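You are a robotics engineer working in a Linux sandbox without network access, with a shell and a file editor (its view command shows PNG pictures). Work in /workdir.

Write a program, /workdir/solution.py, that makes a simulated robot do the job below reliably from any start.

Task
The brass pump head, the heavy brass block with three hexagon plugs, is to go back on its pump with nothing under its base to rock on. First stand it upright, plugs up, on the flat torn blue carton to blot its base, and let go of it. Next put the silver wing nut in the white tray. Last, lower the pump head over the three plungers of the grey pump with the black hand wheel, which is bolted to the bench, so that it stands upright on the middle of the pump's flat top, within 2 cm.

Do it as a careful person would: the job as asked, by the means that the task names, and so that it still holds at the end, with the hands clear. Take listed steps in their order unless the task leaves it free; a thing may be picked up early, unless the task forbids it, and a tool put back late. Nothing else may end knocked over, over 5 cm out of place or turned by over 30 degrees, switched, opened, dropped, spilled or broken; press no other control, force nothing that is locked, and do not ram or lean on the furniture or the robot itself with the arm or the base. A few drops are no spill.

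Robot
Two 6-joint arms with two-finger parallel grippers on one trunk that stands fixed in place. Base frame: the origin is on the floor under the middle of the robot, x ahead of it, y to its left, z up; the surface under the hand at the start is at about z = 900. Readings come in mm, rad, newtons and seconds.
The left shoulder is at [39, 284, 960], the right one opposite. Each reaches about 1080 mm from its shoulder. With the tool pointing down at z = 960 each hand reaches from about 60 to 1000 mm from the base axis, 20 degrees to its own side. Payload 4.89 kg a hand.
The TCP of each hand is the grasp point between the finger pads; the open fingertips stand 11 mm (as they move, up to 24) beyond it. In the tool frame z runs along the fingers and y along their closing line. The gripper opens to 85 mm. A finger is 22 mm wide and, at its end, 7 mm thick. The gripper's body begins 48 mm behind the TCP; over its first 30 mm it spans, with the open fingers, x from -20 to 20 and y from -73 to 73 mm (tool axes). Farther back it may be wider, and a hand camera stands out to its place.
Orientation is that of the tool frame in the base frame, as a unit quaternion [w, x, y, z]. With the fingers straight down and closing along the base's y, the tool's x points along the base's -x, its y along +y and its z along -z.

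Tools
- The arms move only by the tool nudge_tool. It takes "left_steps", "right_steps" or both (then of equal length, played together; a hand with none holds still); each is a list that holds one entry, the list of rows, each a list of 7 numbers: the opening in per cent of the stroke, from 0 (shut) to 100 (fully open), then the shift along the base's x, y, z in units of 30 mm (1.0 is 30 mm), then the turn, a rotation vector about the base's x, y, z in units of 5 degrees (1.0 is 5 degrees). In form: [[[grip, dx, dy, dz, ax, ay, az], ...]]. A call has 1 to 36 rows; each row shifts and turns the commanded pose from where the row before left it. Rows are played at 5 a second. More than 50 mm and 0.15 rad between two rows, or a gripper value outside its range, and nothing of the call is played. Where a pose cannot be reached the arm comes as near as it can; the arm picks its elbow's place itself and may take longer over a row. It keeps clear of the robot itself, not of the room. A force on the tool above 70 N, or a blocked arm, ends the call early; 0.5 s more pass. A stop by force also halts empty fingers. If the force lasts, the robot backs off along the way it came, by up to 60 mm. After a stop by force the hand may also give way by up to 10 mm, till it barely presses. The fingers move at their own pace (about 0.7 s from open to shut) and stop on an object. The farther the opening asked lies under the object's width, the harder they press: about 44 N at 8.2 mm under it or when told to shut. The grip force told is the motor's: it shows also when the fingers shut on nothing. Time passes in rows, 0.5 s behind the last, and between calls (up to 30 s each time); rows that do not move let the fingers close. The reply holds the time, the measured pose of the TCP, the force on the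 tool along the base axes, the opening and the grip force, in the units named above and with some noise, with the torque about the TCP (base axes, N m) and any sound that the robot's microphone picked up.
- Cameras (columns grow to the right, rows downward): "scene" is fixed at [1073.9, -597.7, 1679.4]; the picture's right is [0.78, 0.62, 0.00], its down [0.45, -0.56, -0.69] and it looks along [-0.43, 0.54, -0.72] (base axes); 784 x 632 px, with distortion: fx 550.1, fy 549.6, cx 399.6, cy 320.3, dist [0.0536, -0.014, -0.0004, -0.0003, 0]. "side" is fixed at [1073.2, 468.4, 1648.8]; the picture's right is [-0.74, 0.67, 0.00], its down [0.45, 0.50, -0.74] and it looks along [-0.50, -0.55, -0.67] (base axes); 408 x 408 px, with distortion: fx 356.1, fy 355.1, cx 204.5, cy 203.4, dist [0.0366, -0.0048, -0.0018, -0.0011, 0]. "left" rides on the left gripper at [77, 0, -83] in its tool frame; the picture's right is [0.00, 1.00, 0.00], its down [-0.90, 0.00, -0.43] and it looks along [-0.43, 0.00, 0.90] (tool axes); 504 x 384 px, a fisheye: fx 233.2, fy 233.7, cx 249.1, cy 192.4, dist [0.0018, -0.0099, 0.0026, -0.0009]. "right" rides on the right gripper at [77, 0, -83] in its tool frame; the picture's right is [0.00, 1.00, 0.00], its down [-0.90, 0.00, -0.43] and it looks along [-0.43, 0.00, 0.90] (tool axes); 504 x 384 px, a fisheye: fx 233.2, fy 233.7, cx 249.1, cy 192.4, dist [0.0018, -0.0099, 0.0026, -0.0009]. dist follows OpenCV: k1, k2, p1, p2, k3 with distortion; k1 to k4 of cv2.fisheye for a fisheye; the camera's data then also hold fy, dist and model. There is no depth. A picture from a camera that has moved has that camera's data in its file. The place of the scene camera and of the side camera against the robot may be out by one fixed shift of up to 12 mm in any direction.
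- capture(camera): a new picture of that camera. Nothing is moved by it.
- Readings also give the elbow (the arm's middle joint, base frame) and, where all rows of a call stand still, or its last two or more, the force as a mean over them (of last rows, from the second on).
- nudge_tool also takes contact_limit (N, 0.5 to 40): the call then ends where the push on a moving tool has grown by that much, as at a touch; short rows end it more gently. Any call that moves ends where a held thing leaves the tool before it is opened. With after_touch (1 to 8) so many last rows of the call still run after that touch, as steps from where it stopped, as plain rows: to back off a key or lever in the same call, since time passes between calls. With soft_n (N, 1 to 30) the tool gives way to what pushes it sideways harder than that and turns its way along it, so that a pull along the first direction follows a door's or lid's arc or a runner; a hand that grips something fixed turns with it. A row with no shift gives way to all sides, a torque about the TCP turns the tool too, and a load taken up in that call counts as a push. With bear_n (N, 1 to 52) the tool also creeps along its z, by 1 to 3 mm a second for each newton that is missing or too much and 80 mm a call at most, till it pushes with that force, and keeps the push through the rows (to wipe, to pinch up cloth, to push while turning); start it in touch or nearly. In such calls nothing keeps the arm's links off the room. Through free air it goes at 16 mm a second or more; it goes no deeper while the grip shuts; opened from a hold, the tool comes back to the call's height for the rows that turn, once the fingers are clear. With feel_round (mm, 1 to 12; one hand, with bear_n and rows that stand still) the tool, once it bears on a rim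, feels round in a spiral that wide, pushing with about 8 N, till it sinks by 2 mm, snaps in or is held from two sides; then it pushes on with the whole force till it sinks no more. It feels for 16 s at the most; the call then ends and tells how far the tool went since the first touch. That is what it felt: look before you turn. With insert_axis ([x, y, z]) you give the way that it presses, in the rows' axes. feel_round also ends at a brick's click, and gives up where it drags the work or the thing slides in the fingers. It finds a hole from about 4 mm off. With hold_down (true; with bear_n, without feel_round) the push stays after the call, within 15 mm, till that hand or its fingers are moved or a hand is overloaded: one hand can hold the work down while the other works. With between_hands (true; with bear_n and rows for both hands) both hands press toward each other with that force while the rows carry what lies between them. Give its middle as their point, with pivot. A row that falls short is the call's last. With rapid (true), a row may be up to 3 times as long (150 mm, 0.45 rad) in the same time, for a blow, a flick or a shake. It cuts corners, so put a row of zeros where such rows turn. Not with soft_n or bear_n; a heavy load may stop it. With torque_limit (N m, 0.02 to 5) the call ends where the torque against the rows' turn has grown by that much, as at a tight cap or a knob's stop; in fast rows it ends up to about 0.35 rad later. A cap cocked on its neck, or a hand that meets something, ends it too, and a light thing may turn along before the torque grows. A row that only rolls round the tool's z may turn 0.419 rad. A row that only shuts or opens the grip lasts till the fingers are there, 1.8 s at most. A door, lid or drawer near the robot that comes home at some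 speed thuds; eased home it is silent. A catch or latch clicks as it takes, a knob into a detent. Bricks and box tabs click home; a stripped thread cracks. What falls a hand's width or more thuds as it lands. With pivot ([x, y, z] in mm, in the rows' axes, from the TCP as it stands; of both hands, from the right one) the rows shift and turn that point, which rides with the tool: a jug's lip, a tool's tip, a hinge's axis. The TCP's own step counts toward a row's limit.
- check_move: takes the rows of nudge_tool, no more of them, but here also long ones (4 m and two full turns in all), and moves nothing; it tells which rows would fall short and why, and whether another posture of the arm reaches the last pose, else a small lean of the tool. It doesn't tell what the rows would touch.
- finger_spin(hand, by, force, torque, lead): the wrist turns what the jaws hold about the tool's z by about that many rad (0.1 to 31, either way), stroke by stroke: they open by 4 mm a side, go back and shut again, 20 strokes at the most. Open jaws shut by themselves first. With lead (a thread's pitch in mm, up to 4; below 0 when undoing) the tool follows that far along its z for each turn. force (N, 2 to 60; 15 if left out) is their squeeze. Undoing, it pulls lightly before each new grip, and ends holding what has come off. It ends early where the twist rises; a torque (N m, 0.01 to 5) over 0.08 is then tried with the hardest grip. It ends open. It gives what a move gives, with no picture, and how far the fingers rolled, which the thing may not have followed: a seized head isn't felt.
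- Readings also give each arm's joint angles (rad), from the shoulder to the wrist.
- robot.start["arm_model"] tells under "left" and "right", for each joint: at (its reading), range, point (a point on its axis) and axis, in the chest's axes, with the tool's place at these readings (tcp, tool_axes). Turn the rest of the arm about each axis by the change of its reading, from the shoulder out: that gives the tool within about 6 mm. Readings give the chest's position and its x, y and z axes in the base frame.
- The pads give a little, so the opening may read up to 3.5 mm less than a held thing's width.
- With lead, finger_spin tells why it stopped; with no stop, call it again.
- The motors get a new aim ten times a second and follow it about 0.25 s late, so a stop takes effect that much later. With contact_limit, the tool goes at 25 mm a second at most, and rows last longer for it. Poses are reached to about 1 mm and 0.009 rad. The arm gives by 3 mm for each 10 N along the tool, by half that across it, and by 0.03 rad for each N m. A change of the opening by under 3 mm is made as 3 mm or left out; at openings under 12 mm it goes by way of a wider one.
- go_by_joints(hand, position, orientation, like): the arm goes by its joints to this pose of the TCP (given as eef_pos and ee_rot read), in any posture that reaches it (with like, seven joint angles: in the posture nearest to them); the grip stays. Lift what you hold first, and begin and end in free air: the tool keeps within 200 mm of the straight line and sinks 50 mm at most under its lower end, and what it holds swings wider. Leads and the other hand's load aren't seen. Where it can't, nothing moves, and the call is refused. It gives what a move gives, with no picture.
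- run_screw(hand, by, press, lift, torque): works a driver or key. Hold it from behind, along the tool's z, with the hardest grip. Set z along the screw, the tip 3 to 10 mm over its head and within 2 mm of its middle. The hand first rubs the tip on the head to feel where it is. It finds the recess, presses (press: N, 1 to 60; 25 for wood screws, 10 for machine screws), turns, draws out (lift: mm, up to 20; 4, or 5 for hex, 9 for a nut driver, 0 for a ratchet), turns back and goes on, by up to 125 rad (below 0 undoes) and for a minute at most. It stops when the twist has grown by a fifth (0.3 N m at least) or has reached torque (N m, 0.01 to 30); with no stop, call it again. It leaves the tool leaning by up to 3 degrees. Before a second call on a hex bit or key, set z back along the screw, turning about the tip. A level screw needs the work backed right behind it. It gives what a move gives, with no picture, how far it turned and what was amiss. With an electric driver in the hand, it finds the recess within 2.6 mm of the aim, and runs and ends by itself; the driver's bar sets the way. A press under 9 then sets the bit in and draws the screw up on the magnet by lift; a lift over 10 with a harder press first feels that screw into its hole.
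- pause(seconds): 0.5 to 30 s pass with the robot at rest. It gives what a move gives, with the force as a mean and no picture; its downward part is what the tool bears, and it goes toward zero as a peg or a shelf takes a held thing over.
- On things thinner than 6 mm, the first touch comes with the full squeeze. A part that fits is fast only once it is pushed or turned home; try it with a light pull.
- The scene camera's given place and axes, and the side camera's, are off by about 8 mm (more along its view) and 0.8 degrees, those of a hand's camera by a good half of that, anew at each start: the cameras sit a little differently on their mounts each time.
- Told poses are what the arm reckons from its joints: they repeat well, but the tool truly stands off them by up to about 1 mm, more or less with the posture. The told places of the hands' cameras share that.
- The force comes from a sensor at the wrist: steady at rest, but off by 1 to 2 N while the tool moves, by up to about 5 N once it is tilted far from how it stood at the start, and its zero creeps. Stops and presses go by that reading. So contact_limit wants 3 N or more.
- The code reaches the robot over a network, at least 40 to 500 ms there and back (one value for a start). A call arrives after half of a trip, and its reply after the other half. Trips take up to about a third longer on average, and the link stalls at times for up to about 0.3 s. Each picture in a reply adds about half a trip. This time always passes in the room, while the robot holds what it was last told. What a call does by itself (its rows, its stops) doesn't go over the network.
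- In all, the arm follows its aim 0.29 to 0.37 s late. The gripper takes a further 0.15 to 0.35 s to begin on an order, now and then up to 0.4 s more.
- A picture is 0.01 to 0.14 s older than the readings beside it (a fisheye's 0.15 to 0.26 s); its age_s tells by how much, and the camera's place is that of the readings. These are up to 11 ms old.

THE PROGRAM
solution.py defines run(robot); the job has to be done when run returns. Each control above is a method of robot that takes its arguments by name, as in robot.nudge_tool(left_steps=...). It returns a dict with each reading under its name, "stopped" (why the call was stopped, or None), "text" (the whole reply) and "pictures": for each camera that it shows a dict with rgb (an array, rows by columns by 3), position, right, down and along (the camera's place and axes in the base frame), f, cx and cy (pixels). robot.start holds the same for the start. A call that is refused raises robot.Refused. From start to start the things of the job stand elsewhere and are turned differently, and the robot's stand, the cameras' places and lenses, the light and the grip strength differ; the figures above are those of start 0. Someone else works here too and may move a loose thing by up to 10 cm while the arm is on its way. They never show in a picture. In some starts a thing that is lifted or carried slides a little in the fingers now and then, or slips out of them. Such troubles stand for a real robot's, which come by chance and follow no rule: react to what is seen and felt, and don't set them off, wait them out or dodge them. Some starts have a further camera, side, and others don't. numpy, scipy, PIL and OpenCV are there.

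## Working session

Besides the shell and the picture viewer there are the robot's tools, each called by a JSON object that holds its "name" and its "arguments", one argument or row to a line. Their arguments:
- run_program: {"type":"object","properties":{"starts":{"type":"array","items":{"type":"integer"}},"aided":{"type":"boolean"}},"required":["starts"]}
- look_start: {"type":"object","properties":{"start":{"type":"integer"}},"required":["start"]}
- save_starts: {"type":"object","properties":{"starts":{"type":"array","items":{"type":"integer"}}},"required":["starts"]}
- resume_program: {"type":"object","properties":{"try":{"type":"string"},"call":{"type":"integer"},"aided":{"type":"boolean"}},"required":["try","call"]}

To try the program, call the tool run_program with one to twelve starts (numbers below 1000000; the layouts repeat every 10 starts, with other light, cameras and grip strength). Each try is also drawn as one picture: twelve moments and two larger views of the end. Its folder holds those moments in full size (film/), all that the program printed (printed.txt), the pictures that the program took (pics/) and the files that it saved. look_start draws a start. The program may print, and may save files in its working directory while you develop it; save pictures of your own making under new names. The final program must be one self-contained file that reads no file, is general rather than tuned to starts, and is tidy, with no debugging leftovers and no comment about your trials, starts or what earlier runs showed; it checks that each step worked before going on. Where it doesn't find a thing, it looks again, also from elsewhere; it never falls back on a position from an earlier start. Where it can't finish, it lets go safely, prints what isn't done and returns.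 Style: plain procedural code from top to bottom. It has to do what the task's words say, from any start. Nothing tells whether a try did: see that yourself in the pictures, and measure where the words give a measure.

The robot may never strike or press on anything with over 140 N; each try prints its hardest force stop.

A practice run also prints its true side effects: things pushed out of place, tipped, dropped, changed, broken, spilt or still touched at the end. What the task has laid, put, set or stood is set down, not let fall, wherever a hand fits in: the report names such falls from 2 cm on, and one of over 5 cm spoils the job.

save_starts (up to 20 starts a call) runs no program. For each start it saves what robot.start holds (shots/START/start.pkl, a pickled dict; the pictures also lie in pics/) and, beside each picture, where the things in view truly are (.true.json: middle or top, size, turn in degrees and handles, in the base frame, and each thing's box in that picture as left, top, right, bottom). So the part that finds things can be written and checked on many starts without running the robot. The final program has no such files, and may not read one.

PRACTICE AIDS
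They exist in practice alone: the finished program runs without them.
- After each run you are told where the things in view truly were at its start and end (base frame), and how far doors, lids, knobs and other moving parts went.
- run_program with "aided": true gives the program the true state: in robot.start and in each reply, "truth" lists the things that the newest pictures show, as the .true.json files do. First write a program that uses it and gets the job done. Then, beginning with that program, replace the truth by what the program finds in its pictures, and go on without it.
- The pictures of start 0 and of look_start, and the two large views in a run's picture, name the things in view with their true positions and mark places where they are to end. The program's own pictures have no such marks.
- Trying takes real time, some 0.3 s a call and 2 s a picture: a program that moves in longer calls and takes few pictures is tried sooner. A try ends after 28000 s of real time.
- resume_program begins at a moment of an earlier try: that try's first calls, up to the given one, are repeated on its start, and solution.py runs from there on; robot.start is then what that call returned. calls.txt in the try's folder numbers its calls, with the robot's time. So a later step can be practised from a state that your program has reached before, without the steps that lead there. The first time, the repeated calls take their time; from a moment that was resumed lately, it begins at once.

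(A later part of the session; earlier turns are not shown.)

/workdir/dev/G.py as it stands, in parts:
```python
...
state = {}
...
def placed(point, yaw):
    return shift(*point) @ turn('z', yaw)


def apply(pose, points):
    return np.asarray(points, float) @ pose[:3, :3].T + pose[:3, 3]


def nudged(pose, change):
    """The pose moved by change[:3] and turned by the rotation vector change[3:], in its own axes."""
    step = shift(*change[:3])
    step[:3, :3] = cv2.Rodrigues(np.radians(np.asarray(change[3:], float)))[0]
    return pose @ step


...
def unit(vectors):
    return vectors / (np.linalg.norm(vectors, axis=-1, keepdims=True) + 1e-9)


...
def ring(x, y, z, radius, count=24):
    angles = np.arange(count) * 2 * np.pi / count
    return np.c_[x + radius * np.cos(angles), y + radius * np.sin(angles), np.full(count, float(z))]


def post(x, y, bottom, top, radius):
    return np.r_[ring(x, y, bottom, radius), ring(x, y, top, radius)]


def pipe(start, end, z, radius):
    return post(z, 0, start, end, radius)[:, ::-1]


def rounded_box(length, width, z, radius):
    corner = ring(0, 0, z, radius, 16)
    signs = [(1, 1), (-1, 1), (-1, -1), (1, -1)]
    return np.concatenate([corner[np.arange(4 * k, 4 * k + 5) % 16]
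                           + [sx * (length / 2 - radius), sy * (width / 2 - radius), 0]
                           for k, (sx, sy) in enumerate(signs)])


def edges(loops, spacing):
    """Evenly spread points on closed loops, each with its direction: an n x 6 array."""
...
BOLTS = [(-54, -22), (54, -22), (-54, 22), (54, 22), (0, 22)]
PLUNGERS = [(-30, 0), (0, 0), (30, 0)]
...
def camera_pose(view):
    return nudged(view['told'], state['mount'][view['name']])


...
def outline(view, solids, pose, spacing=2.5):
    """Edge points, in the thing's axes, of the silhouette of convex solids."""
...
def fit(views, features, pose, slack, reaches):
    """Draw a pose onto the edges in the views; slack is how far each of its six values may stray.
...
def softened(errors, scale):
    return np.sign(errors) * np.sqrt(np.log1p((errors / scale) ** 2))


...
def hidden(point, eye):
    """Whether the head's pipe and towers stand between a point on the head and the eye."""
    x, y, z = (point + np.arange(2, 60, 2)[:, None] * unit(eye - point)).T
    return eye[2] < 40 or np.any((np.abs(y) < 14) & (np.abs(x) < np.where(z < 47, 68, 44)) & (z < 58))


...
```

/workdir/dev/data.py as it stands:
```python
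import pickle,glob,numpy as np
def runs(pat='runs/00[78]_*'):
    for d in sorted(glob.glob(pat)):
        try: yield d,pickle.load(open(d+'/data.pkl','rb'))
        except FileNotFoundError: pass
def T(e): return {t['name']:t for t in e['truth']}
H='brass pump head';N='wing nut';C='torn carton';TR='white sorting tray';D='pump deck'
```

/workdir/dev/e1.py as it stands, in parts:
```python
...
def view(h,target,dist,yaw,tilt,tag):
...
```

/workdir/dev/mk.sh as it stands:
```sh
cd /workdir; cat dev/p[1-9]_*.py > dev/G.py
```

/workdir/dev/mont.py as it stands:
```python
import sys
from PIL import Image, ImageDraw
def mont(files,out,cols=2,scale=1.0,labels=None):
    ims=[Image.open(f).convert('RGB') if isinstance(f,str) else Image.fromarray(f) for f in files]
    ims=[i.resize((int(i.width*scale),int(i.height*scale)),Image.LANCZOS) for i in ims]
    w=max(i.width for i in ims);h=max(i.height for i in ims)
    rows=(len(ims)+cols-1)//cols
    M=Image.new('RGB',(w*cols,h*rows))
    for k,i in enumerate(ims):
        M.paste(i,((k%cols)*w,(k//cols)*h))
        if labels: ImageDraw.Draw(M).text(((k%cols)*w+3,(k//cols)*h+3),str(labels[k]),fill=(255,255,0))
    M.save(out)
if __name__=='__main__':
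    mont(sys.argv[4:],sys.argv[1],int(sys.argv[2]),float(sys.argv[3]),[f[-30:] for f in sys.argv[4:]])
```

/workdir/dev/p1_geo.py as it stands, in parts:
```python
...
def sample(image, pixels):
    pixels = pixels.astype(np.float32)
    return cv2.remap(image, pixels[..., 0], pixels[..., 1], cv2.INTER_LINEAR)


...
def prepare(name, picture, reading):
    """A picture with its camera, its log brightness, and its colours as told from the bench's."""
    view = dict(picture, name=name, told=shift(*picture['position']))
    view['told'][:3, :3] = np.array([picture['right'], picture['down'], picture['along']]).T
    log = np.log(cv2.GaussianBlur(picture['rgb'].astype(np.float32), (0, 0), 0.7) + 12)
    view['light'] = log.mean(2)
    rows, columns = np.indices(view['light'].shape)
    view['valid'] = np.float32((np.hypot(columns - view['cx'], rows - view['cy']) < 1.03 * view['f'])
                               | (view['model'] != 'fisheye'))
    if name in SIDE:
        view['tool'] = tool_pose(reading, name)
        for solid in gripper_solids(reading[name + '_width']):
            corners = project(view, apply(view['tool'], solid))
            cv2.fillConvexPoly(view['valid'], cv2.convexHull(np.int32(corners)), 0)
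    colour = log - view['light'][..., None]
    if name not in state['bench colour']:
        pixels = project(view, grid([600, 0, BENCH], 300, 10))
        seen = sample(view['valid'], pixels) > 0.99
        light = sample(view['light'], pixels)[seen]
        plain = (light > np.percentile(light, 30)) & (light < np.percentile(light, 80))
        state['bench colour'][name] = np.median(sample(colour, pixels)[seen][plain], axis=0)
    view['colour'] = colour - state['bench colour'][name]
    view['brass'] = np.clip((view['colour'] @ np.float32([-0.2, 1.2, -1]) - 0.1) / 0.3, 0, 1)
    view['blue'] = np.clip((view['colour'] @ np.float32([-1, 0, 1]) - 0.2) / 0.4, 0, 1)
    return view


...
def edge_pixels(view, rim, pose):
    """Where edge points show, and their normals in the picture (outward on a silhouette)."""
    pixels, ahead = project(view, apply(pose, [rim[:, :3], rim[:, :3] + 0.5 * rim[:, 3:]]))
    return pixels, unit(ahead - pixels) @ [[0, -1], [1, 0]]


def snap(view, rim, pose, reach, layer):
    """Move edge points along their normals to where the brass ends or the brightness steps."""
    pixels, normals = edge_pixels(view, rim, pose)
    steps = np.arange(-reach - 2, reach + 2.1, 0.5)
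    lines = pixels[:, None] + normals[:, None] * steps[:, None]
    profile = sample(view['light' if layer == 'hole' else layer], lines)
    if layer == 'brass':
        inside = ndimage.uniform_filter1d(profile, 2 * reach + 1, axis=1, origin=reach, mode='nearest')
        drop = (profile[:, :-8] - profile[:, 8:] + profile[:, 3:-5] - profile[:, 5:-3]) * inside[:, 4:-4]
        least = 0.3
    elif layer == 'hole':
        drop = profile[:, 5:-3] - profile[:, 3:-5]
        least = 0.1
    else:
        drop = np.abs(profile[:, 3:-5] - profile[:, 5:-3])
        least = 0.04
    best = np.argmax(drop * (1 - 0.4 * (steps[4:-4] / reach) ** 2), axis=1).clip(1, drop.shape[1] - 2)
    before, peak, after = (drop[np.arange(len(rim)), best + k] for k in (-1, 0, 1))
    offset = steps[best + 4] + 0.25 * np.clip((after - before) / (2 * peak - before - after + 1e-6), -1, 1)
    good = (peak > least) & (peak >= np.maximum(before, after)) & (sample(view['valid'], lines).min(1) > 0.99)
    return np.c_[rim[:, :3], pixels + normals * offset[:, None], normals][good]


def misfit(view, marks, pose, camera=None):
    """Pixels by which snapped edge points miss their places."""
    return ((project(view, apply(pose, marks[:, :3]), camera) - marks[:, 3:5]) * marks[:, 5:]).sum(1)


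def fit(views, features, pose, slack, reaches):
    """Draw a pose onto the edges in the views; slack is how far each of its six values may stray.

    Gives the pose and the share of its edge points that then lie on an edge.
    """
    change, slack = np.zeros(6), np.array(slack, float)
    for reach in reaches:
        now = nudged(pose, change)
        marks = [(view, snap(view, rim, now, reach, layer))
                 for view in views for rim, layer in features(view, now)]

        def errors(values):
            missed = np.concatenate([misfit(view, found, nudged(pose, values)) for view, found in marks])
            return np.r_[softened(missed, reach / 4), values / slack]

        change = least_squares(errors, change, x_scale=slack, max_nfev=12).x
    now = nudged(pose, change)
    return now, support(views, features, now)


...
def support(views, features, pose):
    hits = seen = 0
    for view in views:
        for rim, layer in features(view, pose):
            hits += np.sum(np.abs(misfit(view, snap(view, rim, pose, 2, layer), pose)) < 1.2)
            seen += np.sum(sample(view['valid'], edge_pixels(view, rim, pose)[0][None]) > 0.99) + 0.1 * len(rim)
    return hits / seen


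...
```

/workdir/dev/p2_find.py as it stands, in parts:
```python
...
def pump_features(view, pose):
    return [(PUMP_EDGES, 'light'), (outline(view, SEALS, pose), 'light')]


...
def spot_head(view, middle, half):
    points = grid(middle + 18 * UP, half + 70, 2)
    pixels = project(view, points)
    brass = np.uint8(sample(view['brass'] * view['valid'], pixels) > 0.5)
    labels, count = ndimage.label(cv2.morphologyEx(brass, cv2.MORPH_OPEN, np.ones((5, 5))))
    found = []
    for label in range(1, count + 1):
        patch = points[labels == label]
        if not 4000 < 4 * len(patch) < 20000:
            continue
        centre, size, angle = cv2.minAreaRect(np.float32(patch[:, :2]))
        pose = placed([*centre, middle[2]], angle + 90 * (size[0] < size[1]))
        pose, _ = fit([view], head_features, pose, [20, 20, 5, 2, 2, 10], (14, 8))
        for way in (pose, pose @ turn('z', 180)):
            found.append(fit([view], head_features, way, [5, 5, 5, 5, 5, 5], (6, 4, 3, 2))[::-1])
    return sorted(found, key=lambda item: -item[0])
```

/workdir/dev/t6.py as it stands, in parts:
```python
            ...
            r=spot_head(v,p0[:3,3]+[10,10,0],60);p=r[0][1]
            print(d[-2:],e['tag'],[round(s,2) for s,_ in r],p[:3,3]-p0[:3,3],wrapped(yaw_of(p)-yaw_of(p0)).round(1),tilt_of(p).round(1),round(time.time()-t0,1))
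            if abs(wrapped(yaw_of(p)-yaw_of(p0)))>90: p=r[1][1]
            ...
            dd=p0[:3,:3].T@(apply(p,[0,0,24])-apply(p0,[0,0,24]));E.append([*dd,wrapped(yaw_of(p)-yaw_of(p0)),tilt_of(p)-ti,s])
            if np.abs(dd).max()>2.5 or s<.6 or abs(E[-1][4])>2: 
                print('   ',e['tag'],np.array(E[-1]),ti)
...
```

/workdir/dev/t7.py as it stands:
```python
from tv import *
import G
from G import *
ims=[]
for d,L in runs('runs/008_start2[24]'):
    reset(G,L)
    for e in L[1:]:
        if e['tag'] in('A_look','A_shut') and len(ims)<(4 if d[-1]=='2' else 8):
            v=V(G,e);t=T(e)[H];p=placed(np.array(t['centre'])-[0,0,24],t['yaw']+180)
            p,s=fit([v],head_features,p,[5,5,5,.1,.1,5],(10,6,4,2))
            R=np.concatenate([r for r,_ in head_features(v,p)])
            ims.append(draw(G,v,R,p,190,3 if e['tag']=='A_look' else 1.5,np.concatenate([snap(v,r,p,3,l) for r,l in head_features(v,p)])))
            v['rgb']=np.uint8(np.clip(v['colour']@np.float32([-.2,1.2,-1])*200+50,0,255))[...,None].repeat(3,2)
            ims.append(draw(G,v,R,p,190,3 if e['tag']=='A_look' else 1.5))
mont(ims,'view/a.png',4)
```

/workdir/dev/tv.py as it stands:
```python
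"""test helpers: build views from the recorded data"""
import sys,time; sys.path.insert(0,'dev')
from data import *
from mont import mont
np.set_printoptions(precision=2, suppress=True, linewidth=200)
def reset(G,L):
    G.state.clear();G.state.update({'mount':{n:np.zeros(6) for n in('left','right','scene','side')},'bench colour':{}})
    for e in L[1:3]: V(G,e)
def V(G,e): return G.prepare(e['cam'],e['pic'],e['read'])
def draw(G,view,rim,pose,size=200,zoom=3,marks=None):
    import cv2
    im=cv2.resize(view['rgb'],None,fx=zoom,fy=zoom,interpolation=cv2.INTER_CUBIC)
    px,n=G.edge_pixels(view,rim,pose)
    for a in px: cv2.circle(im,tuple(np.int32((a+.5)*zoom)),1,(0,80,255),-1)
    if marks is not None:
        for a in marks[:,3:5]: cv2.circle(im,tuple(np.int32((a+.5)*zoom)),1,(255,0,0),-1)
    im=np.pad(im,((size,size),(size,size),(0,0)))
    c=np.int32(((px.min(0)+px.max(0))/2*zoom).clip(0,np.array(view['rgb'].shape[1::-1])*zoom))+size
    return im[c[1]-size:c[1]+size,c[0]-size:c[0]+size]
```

View /workdir/view/a.png

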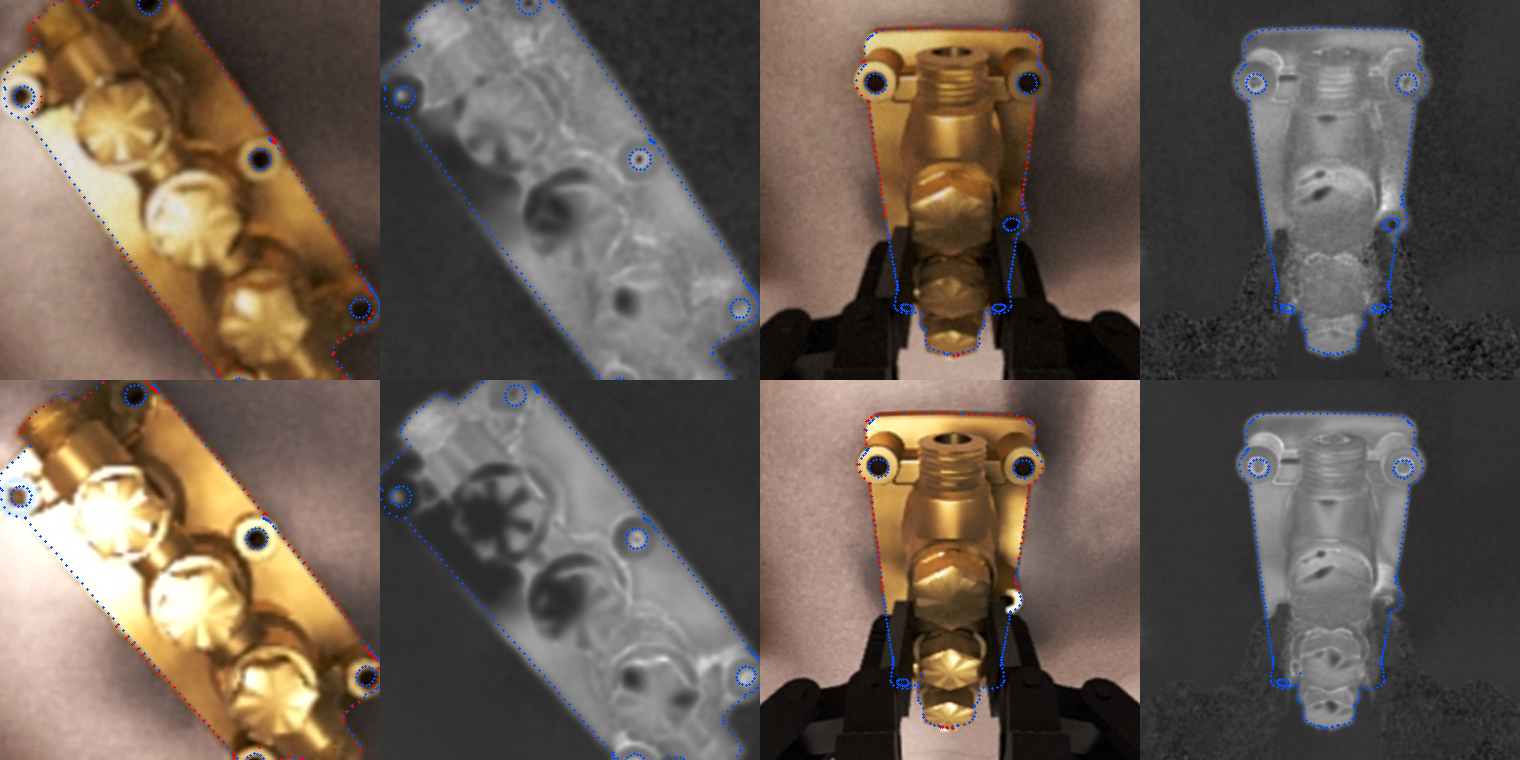

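```bash
cd /workdir; python3 - <<'E'
s=open('/workdir/dev/p1_geo.py').read()
a=s.index('def snap(');b=s.index('def misfit(')
s=s[:a]+'''def snap(view, rim, pose, reach, kind):
    """Move edge points along their normals to the best edge of a kind: 'brass', 'hole' or 'plain'."""
    pixels, normals = edge_pixels(view, rim, pose)
    steps = np.arange(-reach - 2.5, reach + 2.6, 0.5)
    lines = pixels[:, None] + normals[:, None] * steps[:, None]
    tones = sample(view['tones'], lines)
    rise = (tones[:, 6:-4] - tones[:, 4:-6]) / (tones.mean((1, 2), keepdims=True) + 15)
    strength = np.maximum(-rise.mean(2), 0) if kind == 'hole' else np.abs(rise).mean(2)
    merit = strength * (1 - 0.4 * (steps[5:-5] / reach) ** 2)
    if kind == 'brass':
        brass = sample(view['brass'], lines)
        merit = np.sqrt(merit) * np.clip(brass[:, 1:-9] - brass[:, 10:] + 0.1, 0.01, 1)
    padded = np.pad(strength, ((0, 0), (1, 1)), constant_values=9)
    merit[(strength < padded[:, :-2]) | (strength < padded[:, 2:]) | (strength < 0.025)] = 0
    best, rows = merit.argmax(1), np.arange(len(rim))
    before, peak, after = (padded[rows, best + k] for k in range(3))
    offset = steps[best + 5] + 0.25 * (after - before) / (2 * peak - before - after + 1e-6)
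    good = (merit[rows, best] > 0.025) & (sample(view['valid'], lines)[rows, best + 5] > 0.99)
    return np.c_[rim[:, :3], pixels + normals * offset[:, None], normals][good]


'''+s[b:]
s=s.replace("""    log = np.log(cv2.GaussianBlur(picture['rgb'].astype(np.float32), (0, 0), 0.7) + 12)
""","""    view['tones'] = cv2.GaussianBlur(picture['rgb'].astype(np.float32), (0, 0), 0.7)
    log = np.log(view['tones'] + 12)
""")
s=s.replace("""    view['brass'] = np.clip((view['colour'] @ np.float32([-0.2, 1.2, -1]) - 0.1) / 0.3, 0, 1)
""","""    glare = (view['tones'][..., 1] - 225) / 25
    view['brass'] = np.clip(np.maximum((view['colour'] @ np.float32([-0.2, 1.2, -1]) - 0.1) / 0.3, glare), 0, 1)
""")
s=s.replace("layer))\n                 for view in views for rim, layer in","kind))\n                 for view in views for rim, kind in").replace("for rim, layer in features(view, pose):\n            hits += np.sum(np.abs(misfit(view, snap(view, rim, pose, 2, layer)","for rim, kind in features(view, pose):\n            hits += np.sum(np.abs(misfit(view, snap(view, rim, pose, 2, kind)")
open('/workdir/dev/p1_geo.py','w').write(s)
s=open('/workdir/dev/p2_find.py').read()
s=s.replace("'light')","'plain')")
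open('/workdir/dev/p2_find.py','w').write(s)
E
sh dev/mk.sh; sed -i 's/round(s,2) for/round(float(s),2) for/; s/np.abs(dd).max()>2.5 or s<.6/np.abs(dd).max()>2 or s<.5 or abs(E[-1][4])>2/' dev/t6.py; python3 dev/t7.py;  python3 dev/t6.py 'runs/008_start2[2-4]'
```

```text
22 calhead [0.82, 0.81] [-3.39 -0.48  4.76] -0.1 0.6 0.4
22 calhead [0.8, 0.78] [ 3.03 -1.29  3.82] -0.4 1.3 0.6
22 A_look [0.82, 0.76] [-0.87 -2.8   5.24] -0.2 1.2 0.5
mount [ 1.66  1.67  5.05  0.   -0.02 -0.19]
    A_lift [ 1.74  0.76 -2.38 -0.06  0.69  0.74] 0
    A_carry [-0.98  2.31 -0.7   5.8   3.01  0.64] 0
    A_carry [ 1.14 -0.04  4.92 -0.05 -0.85  0.6 ] 6
    A_shut [1.12 0.48 2.18 0.02 0.92 0.7 ] 4
    A_carry [ 0.92  0.04  2.21 -0.66  1.29  0.65] 2
    A_down [ 0.54 -0.64  1.2   1.52 -2.92  0.6 ] 4
    B_open [ 5.11 -0.75  2.65  0.75  2.51  0.42] 4
    B_carry [ 3.94  0.64 -0.3  -0.47  0.75  0.49] 1
    B_carry [ 0.96  3.02  1.49 -0.63  6.25  0.43] 1
    B_over [-9.13  0.34  1.33 -0.94  3.91  0.32] 1
    B_free [-5.16  3.82 -1.84 -5.01 -4.38  0.32] 5
23 calhead [0.83, 0.8] [-4.23  1.21 -0.87] -0.3 0.4 0.5
23 calhead [0.85, 0.81] [ 0.33 -5.76 -1.65] -0.6 1.3 0.5
23 A_look [0.88, 0.81] [-4.45 -3.38 -0.79] -0.4 1.1 0.5
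mount [-1.53  4.12  0.11 -0.22  0.01 -0.28]
    A_hover [-0.12  0.19 -1.4  -0.02  2.17  0.82] 0
    A_lift [ 0.22  0.22  2.87 -0.28  4.16  0.64] 0
    A_carry [-4.53 -0.49 -8.95  0.54  2.61  0.3 ] 1
    A_over [ 1.79 -0.24  1.31 -0.2   2.34  0.68] 0
    A_down [ 1.42  0.7   4.25 -0.3   4.19  0.67] 3
    B_look [ 1.49  0.88 -0.03 -0.63  2.06  0.81] 4
    B_open [-3.13 -2.12 -5.84  2.37  0.36  0.34] 4
    B_lift [-6.21 -1.31  0.29 -0.3  -1.06  0.43] 4
    B_free [ 2.34  0.44  1.02 -0.3   1.22  0.52] 0
24 calhead [0.8, 0.77] [ 0.72  0.21 -0.75] -0.0 1.2 0.4
24 calhead [0.86, 0.8] [-1.73 -3.43 -1.58] -0.3 1.4 0.5Traceback (most recent call last):
  File "/workdir/dev/t6.py", line 13, in <module>
    r=spot_head(v,p0[:3,3]+[10,10,0],60);p=r[0][1]
                                           ~^^^
IndexError: list index out of range
```

View /workdir/view/a.png

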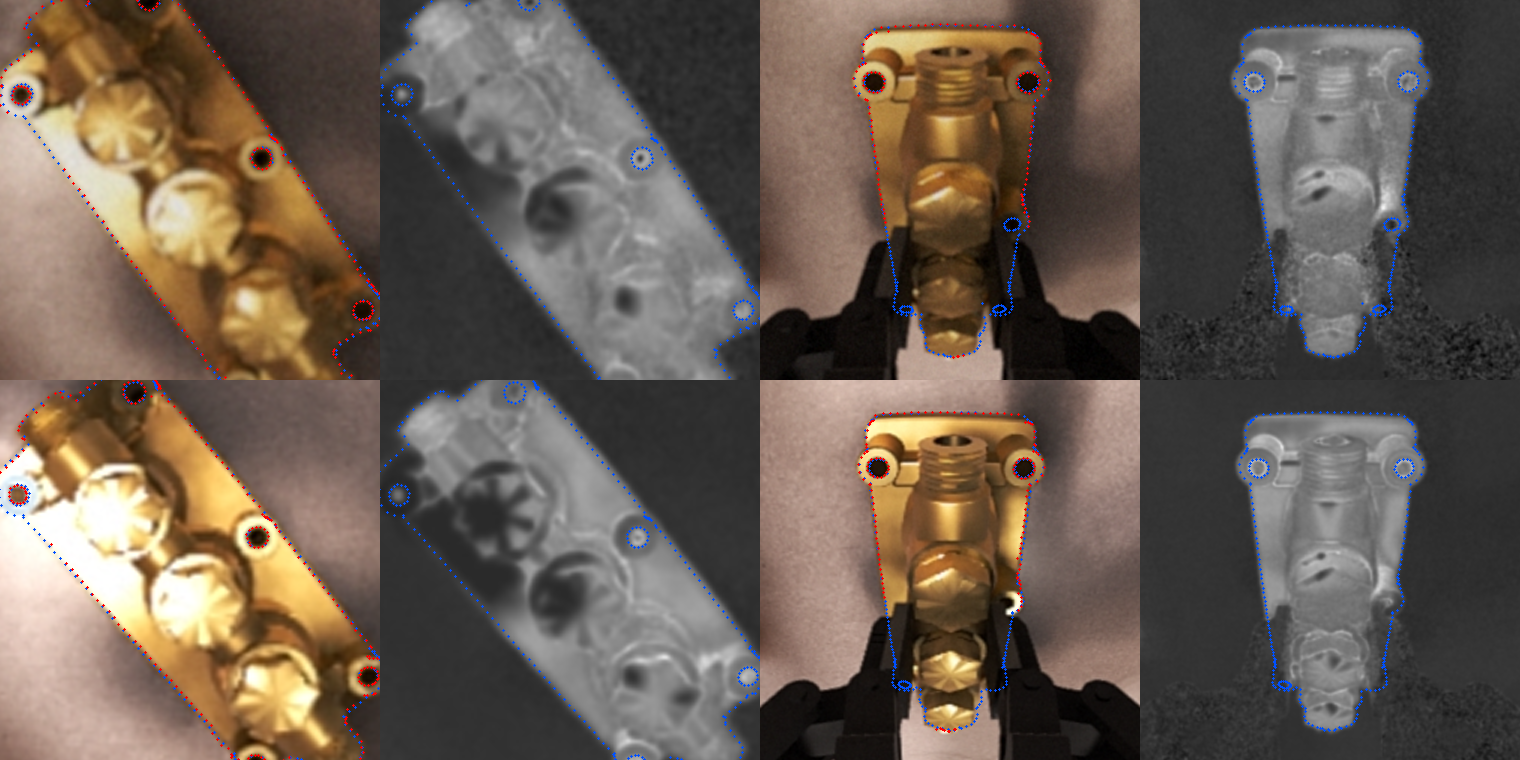

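```bash
cd /workdir; python3 - <<'E'
s=open('/workdir/dev/p1_geo.py').read()
s=s.replace("for view in views for rim, kind in features(view, now)]","for view in views for rim, kind in features(view, now) if kind != 'hole' or reach < 7]")
open('/workdir/dev/p1_geo.py','w').write(s)
s=open('/workdir/dev/p2_find.py').read()
s=s.replace("""    brass = np.uint8(sample(view['brass'] * view['valid'], pixels) > 0.5)
    labels, count = ndimage.label(cv2.morphologyEx(brass, cv2.MORPH_OPEN, np.ones((5, 5))))
""","""    labels, count = ndimage.label(cv2.GaussianBlur(sample(view['brass'] * view['valid'], pixels), (0, 0), 3) > 0.45)
""")
open('/workdir/dev/p2_find.py','w').write(s)
E
sh dev/mk.sh; python3 dev/t6.py 'runs/008_start2[2-5]'
```

```text
22 calhead [0.83, 0.81] [-3.39 -0.44  4.82] -0.1 0.6 0.6
22 calhead [0.82, 0.78] [ 2.98 -1.25  3.95] -0.4 1.4 0.6
22 A_look [0.83, 0.75] [-0.84 -2.75  5.19] -0.2 1.1 0.5
mount [ 1.69  1.66  5.08  0.   -0.02 -0.21]
    A_lift [ 1.86  0.82 -2.51 -0.04  0.77  0.72] 0
    A_carry [ 0.85  3.56 -2.62  5.55  3.61  0.65] 0
    A_carry [ 1.    0.11  5.23  0.1  -0.39  0.59] 6
    A_shut [1.23 0.48 2.09 0.04 0.86 0.68] 4
    B_free [-2.27 -0.4   1.28  0.29 -0.21  0.6 ] 5
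23 calhead [0.83, 0.81] [-4.25  1.23 -0.86] -0.4 0.5 0.5
23 calhead [0.85, 0.81] [ 0.32 -5.76 -1.67] -0.6 1.3 0.5
23 A_look [0.88, 0.81] [-4.47 -3.38 -0.76] -0.3 1.2 0.5
mount [-1.53  4.12  0.15 -0.22  0.01 -0.29]
    A_hover [-0.1   0.2  -1.43 -0.02  2.17  0.82] 0
    A_lift [ 0.28  0.16  2.7  -0.32  4.08  0.64] 0
    A_carry [1.86 0.02 3.78 0.15 4.59 0.64] 1
    A_over [ 1.85 -0.29  1.26 -0.22  2.32  0.68] 0
    A_down [-1.69  0.28 -0.25  1.23 -0.63  0.41] 3
    A_free [-2.5   0.32 -0.29  0.12 -1.44  0.46] 4
    B_open [-6.33  0.21  0.84 -0.06 -0.67  0.48] 4
    B_carry [-14.13   3.22   0.78  -3.53   3.26   0.3 ] 4
24 calhead [0.8, 0.78] [ 0.74  0.21 -0.76] -0.1 1.2 0.4
24 calhead [0.85, 0.8] [-1.69 -3.42 -1.58] -0.3 1.3 0.6
24 A_look [0.83, 0.76] [-2.11 -0.76 -1.46] -0.2 0.6 0.5
mount [-1.86  0.83 -3.1  -0.16  0.02 -0.18]
    A_hover [-2.4   0.44 -0.45 -0.07  1.78  0.83] 0
    A_open [-2.94 -0.03  2.08 -0.01  0.38  0.78] 0
    A_shut [-2.96  0.41  1.78  0.38  0.89  0.72] 0
    A_lift [-3.06 -0.3   2.55 -0.05  1.62  0.7 ] 0
    A_carry [-3.39  0.06  2.83  0.08  0.18  0.73] 0
    A_carry [-1.05  0.1   2.62  0.29 -0.05  0.8 ] 1
    A_over [-0.2  -0.16  2.7   0.83  1.17  0.78] 0
    A_down [-0.09 -0.27  2.53  0.04  1.51  0.69] 1
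    A_free [-0.36 -0.86  3.25 -0.21  0.42  0.81] 4
    A_after [-0.71 -0.88  3.32 -0.24  0.33  0.8 ] 4
    B_look [-0.17 -0.98  2.06 -0.75 -0.96  0.86] 4
    B_hover [-0.63 -0.63  3.06 -0.28  0.56  0.81] 4
    B_open [-0.36 -1.04  3.3  -0.3   0.58  0.82] 4
    B_shut [-0.75 -0.12  2.9  -0.23  0.68  0.75] 4
    B_lift [-0.68 -0.81  3.41  0.19 -0.35  0.7 ] 4
    B_carry [-0.58 -0.11  3.59 -0.11 -0.45  0.7 ] 4
    B_carry [-2.61  0.15  3.25  0.28 -0.01  0.76] 3
    B_carry [-3.1   0.27  2.39  0.14 -0.42  0.76] 3
    B_carry [-2.67  0.32  3.2   0.13 -0.51  0.76] 3
    B_over [-2.46 -0.19  2.74  0.14  0.07  0.76] 2
    B_down [-3.06 -0.66  2.12 -0.04  0.84  0.72] 0
    B_free [-2.96 -0.57  2.14 -0.19  0.65  0.79] 0
    B_after [-2.86  0.03  1.67 -0.02  0.83  0.79] 0
25 calhead [0.86, 0.81] [3.56 0.11 3.03] 0.4 0.6 0.7
25 calhead [0.85, 0.79] [-2.88  5.78  2.1 ] 0.2 1.4 0.7
25 A_look [0.86, 0.85] [1.11 5.39 3.18] 0.3 1.1 0.7
mount [-0.62 -4.22  1.3   0.15 -0.16  0.1 ]
    A_hover [ 2.96 -0.07 -1.76 -0.11  1.48  0.76] 0
    A_open [2.13 0.46 0.48 0.08 0.16 0.75] 0
    A_shut [3.16 0.39 0.43 0.26 1.91 0.52] 0
    A_lift [ 1.9   0.23  2.1  -0.35  1.75  0.69] 0
    A_carry [1.53 0.4  2.47 0.05 0.77 0.73] 0
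    A_down [1.18 1.42 1.26 0.5  5.71 0.53] 1
    B_open [-1.42 -1.51  2.18  0.35  0.05  0.78] 4
    B_shut [-1.19 -0.51  2.54  0.85 -0.26  0.72] 4
    B_carry [ 1.47  0.53  2.1   0.49 -0.66  0.7 ] 4
    B_carry [-2.17  1.71 -2.7  -1.12  5.7   0.46] 4
    B_over [4.   2.43 2.01 0.28 2.3  0.55] 4
    B_down [ 2.53 -0.29  1.77  0.28  0.57  0.69] 0
108 [0.33 0.01 1.28 0.11 0.49 0.74] [2.15 0.81 1.33 0.71 1.17 0.1 ]
```

View /workdir/view/a.png

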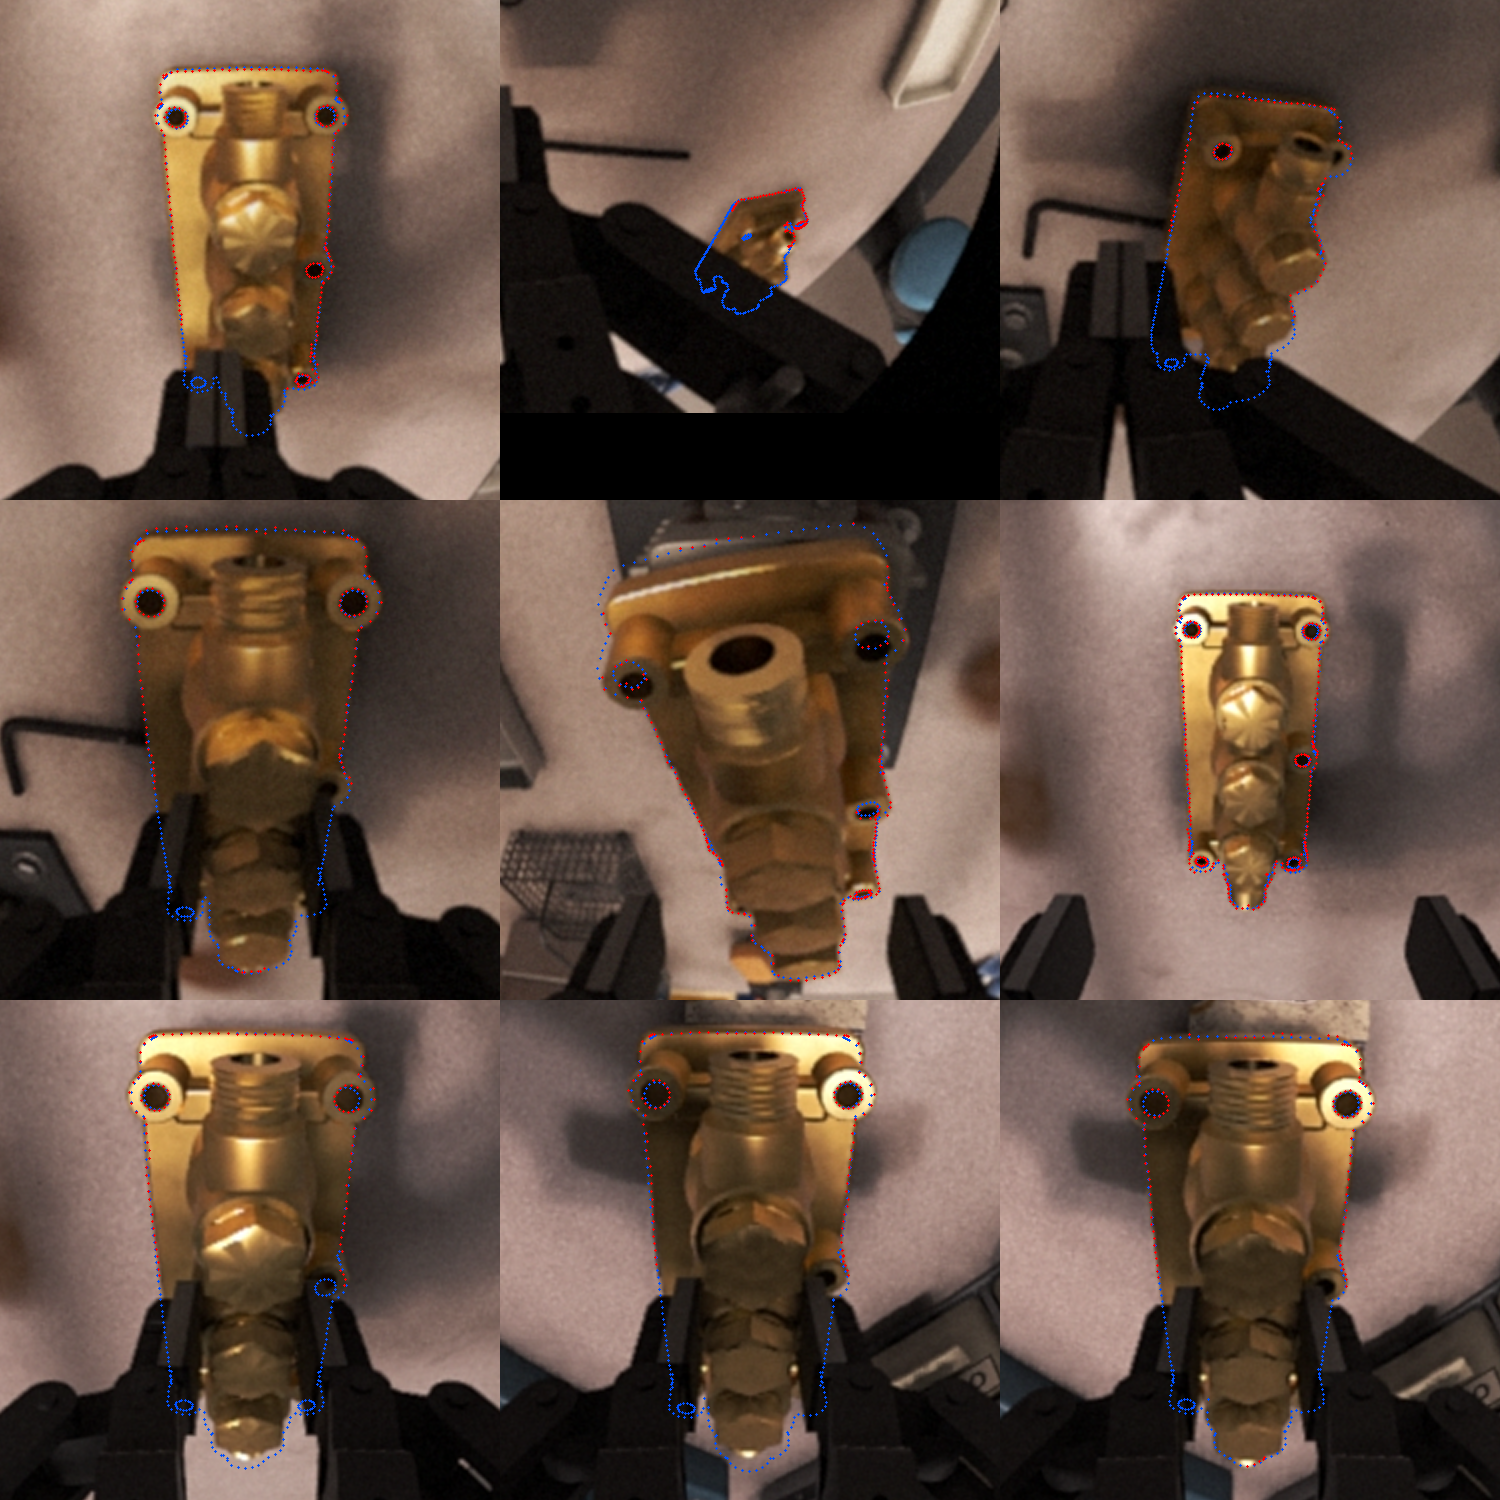

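```bash
cd /workdir; cat > dev/t8.py <<'E'
from tv import *
import G,pickle
from G import *
names='L W h b cr  pl pr pz tl tr  bh br  lh lr uh ur  gh gr  hr hz pr2 tl2'.split()
v0=np.array([132,58,8,1.2,5, 54.5,9.5,35.5,65.5,8, 24,6.5, 24,15.8,48,12.3, 56.5,10.2, 3.3,24, 4.5,66.])
def solids(v):
    L,W,h,b,cr,pl,pr,pz,tl,tr,bh,br,lh,lr,uh,ur,gh,gr=v[:18]
    return ([np.concatenate([rounded_box(L-2*i,W-2*i,z,cr-i) for i,z in((b,0),(0,b),(0,h-b),(b,h))]),pipe(-pl,pl,pz,pr),pipe(-tl,tl,pz,tr)]+[post(x,y,8,bh,br) for x,y in BOLTS]
      +[post(x,y,*s) for x,y in PLUNGERS for s in((8,lh,lr),(20,uh,ur),(48,gh,gr))])
def holes(v): return [ring(x,y,v[19],v[18],20) for x,y in BOLTS]+[ring(v[7],0,s*v[21],v[20],20)[::-s,::-1] for s in(1,-1)]
def feats(v):
    S=solids(v);Hs=[edges([h],1.0) for h in holes(v)]
    def f(view,pose):
        eye=apply(np.linalg.inv(pose),camera_pose(view)[:3,3])
        return [(outline(view,S,pose),'brass')]+[(h,'hole') for k,h in enumerate(Hs) if (not hidden(h[:,:3].mean(0),eye) if k<5 else unit(eye-h[:,:3].mean(0))[0]*np.sign(h[0,0])>.25)]
    return f
from scipy.spatial import ConvexHull
D_=[]
for d,L in runs():
    reset(G,L);vs=[]
    t0=T(L[0]['start'])[H]
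    for e in L[1:]:
        if e['tag'] in('calhead','A_look','A_hover','A_open') and e['cam']=='right' and T(e).get(H,{}).get('centre')==t0['centre'] and len(vs)<5: vs.append(V(G,e))
    if len(vs)>=5: D_.append([vs,placed(np.array(t0['centre'])-[0,0,24],90),np.zeros(6),d])
print(len(D_))
v=v0.copy()
for it in range(3):
    S=solids(v);HS=holes(v);eq=[ConvexHull(s).equations for s in S];items=[]
    for si,(vs,p0,x,d) in enumerate(D_):
        state['mount']['right']=x
        for w in vs:
            p,s=fit([w],feats(v),p0,[5,5,5,1,1,2],(12,8,5,3) if it==0 else (4,3))
            for r,k in feats(v)(w,p):
                m=snap(w,r,p,2,k)
                if k=='brass':
                    lab=np.argmin([np.abs((m[:,:3]@q[:,:3].T+q[:,3]).max(1)) for q in eq],0)
                else: lab=np.full(len(m),100+np.argmin([np.linalg.norm(h.mean(0)-r[:,:3].mean(0)) for h in HS]))
                items.append((si,w,m,lab))
    def moved(v,m,lab,w,p0):
        # move marks' 3-D points with the dims, by the nearest corner of their solid
        return m
    S0=np.concatenate(S+HS);own=np.concatenate([np.full(len(s),k) for k,s in enumerate(S)]+[np.full(len(h),100+k) for k,h in enumerate(HS)])
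    IT=[]
    for si,w,m,lab in items:
        if not len(m): continue
        dist=np.linalg.norm(m[:,None,:3]-S0,axis=2)+1e3*(lab[:,None]!=own)
        # two corners whose segment holds the point
        a=dist.argmin(1);da=S0[a]-m[:,:3]
        tot=dist+np.linalg.norm(da,axis=1)[:,None]-np.linalg.norm(S0[a][:,None]-S0,axis=2);tot[np.arange(len(m)),a]=1e6
        b=tot.argmin(1);db=np.linalg.norm(S0[b]-m[:,:3],axis=1);u=(np.linalg.norm(da,axis=1)/(np.linalg.norm(da,axis=1)+db+1e-9))[:,None]
        IT.append((si,w,m,a,b,u,lab[0]>=100))
    n=len(v);nv=sum(len(q[0]) for q in D_)
    def err(z):
        P=np.concatenate(solids(z[:n])+holes(z[:n]))-S0;o=[]
        for si,w,m,a,b,u,hole in IT:
            mm=m.copy();mm[:,:3]+=P[a]*(1-u)+P[b]*u;q=z[n+10*si:n+10*si+10]
            o.append(softened(misfit(w,mm,nudged(D_[si][1],[*q[6:9],0,0,0]),nudged(w['told'],q[:6]))-(0 if hole else q[9]),.7)*(1 if hole else .5))
        Q=z[n:].reshape(-1,10)
        return np.r_[np.concatenate(o),(z[:n]-v0)*2,(Q/[4,4,5,.4,.4,.4,.5,.5,.3,.1]).ravel()*2]
    z0=np.r_[v,np.concatenate([np.r_[q[2],0,0,0,0] for q in D_])]
    r0=err(z0);sp=np.zeros((len(r0),len(z0)),bool);sp[:,:n]=1;k=0
    for si,w,m,*_ in IT: sp[k:k+len(m),n+10*si:n+10*si+10]=1;k+=len(m)
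    sp[k:]=np.eye(len(z0))
    r=least_squares(err,z0,jac_sparsity=sp,max_nfev=25,x_scale='jac');v=r.x[:n]
    for si,q in enumerate(D_): q[2]=r.x[n+10*si:n+10*si+6]
    print(dict(zip(names,v.round(1).tolist())),np.median(np.abs(r.fun)))
print(r.x[n:].reshape(-1,10))
pickle.dump({q[3]:q[2] for q in D_},open('dev/rmount.pkl','wb'))
E
time python3 dev/t8.py
```

```text
10
{'L': 131.0, 'W': 56.7, 'h': 8.5, 'b': -0.0, 'cr': 5.0, 'pl': 54.2, 'pr': 9.9, 'pz': 36.3, 'tl': 65.1, 'tr': 8.6, 'bh': 23.9, 'br': 6.5, 'lh': 24.0, 'lr': 15.8, 'uh': 47.8, 'ur': 12.3, 'gh': 57.0, 'gr': 9.9, 'hr': 3.1, 'hz': 24.5, 'pr2': 4.8, 'tl2': 65.2} 0.2654855106298812
{'L': 131.8, 'W': 57.5, 'h': 8.6, 'b': 0.4, 'cr': 5.7, 'pl': 54.3, 'pr': 9.9, 'pz': 36.4, 'tl': 65.1, 'tr': 8.6, 'bh': 23.7, 'br': 6.6, 'lh': 24.0, 'lr': 15.8, 'uh': 47.8, 'ur': 12.3, 'gh': 57.1, 'gr': 10.0, 'hr': 3.1, 'hz': 24.6, 'pr2': 4.8, 'tl2': 65.2} 0.26126935975728816
{'L': 131.0, 'W': 56.7, 'h': 8.6, 'b': -0.1, 'cr': 5.1, 'pl': 54.3, 'pr': 10.0, 'pz': 36.4, 'tl': 65.1, 'tr': 8.6, 'bh': 23.7, 'br': 6.6, 'lh': 24.0, 'lr': 15.8, 'uh': 47.8, 'ur': 12.3, 'gh': 57.1, 'gr': 10.0, 'hr': 3.1, 'hz': 24.6, 'pr2': 4.8, 'tl2': 65.3} 0.262978763524926
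[[  1.92   0.47   8.99  -0.21   0.08   0.22   0.84   0.12  -0.06  -0.03]
 [  0.92   1.05   5.19  -0.3    0.2   -0.19   0.75  -0.23   0.04  -0.03]
 [ -2.56   4.14   0.24  -0.17   0.19  -0.32  -1.09  -0.24   0.01  -0.  ]
 [ -1.74   0.38  -0.73  -0.21  -0.19  -0.28  -2.21  -0.5   -0.17   0.04]
 [ -0.16  -5.7    1.53  -0.14   0.03   0.33   1.02   1.11   0.16  -0.  ]
 [  1.76   1.42 -14.52  -0.47  -0.06   0.22  -0.45  -1.31   0.03   0.02]
 [  2.17  -2.23   1.15   0.07   0.35  -0.12   1.06   0.14   0.03   0.05]
 [ -0.72  -0.78  -1.66   0.08  -0.03   0.03   0.57  -0.66   0.02   0.  ]
 [  2.57  -1.32  -7.05  -0.17   0.12  -0.11   0.13  -1.28  -0.01  -0.01]
 [ -4.23   0.43   1.15  -0.5    0.55  -0.17  -0.15  -1.97   0.08   0.02]]
real	1m38.277s
user	1m45.054s
sys	0m1.113s
```

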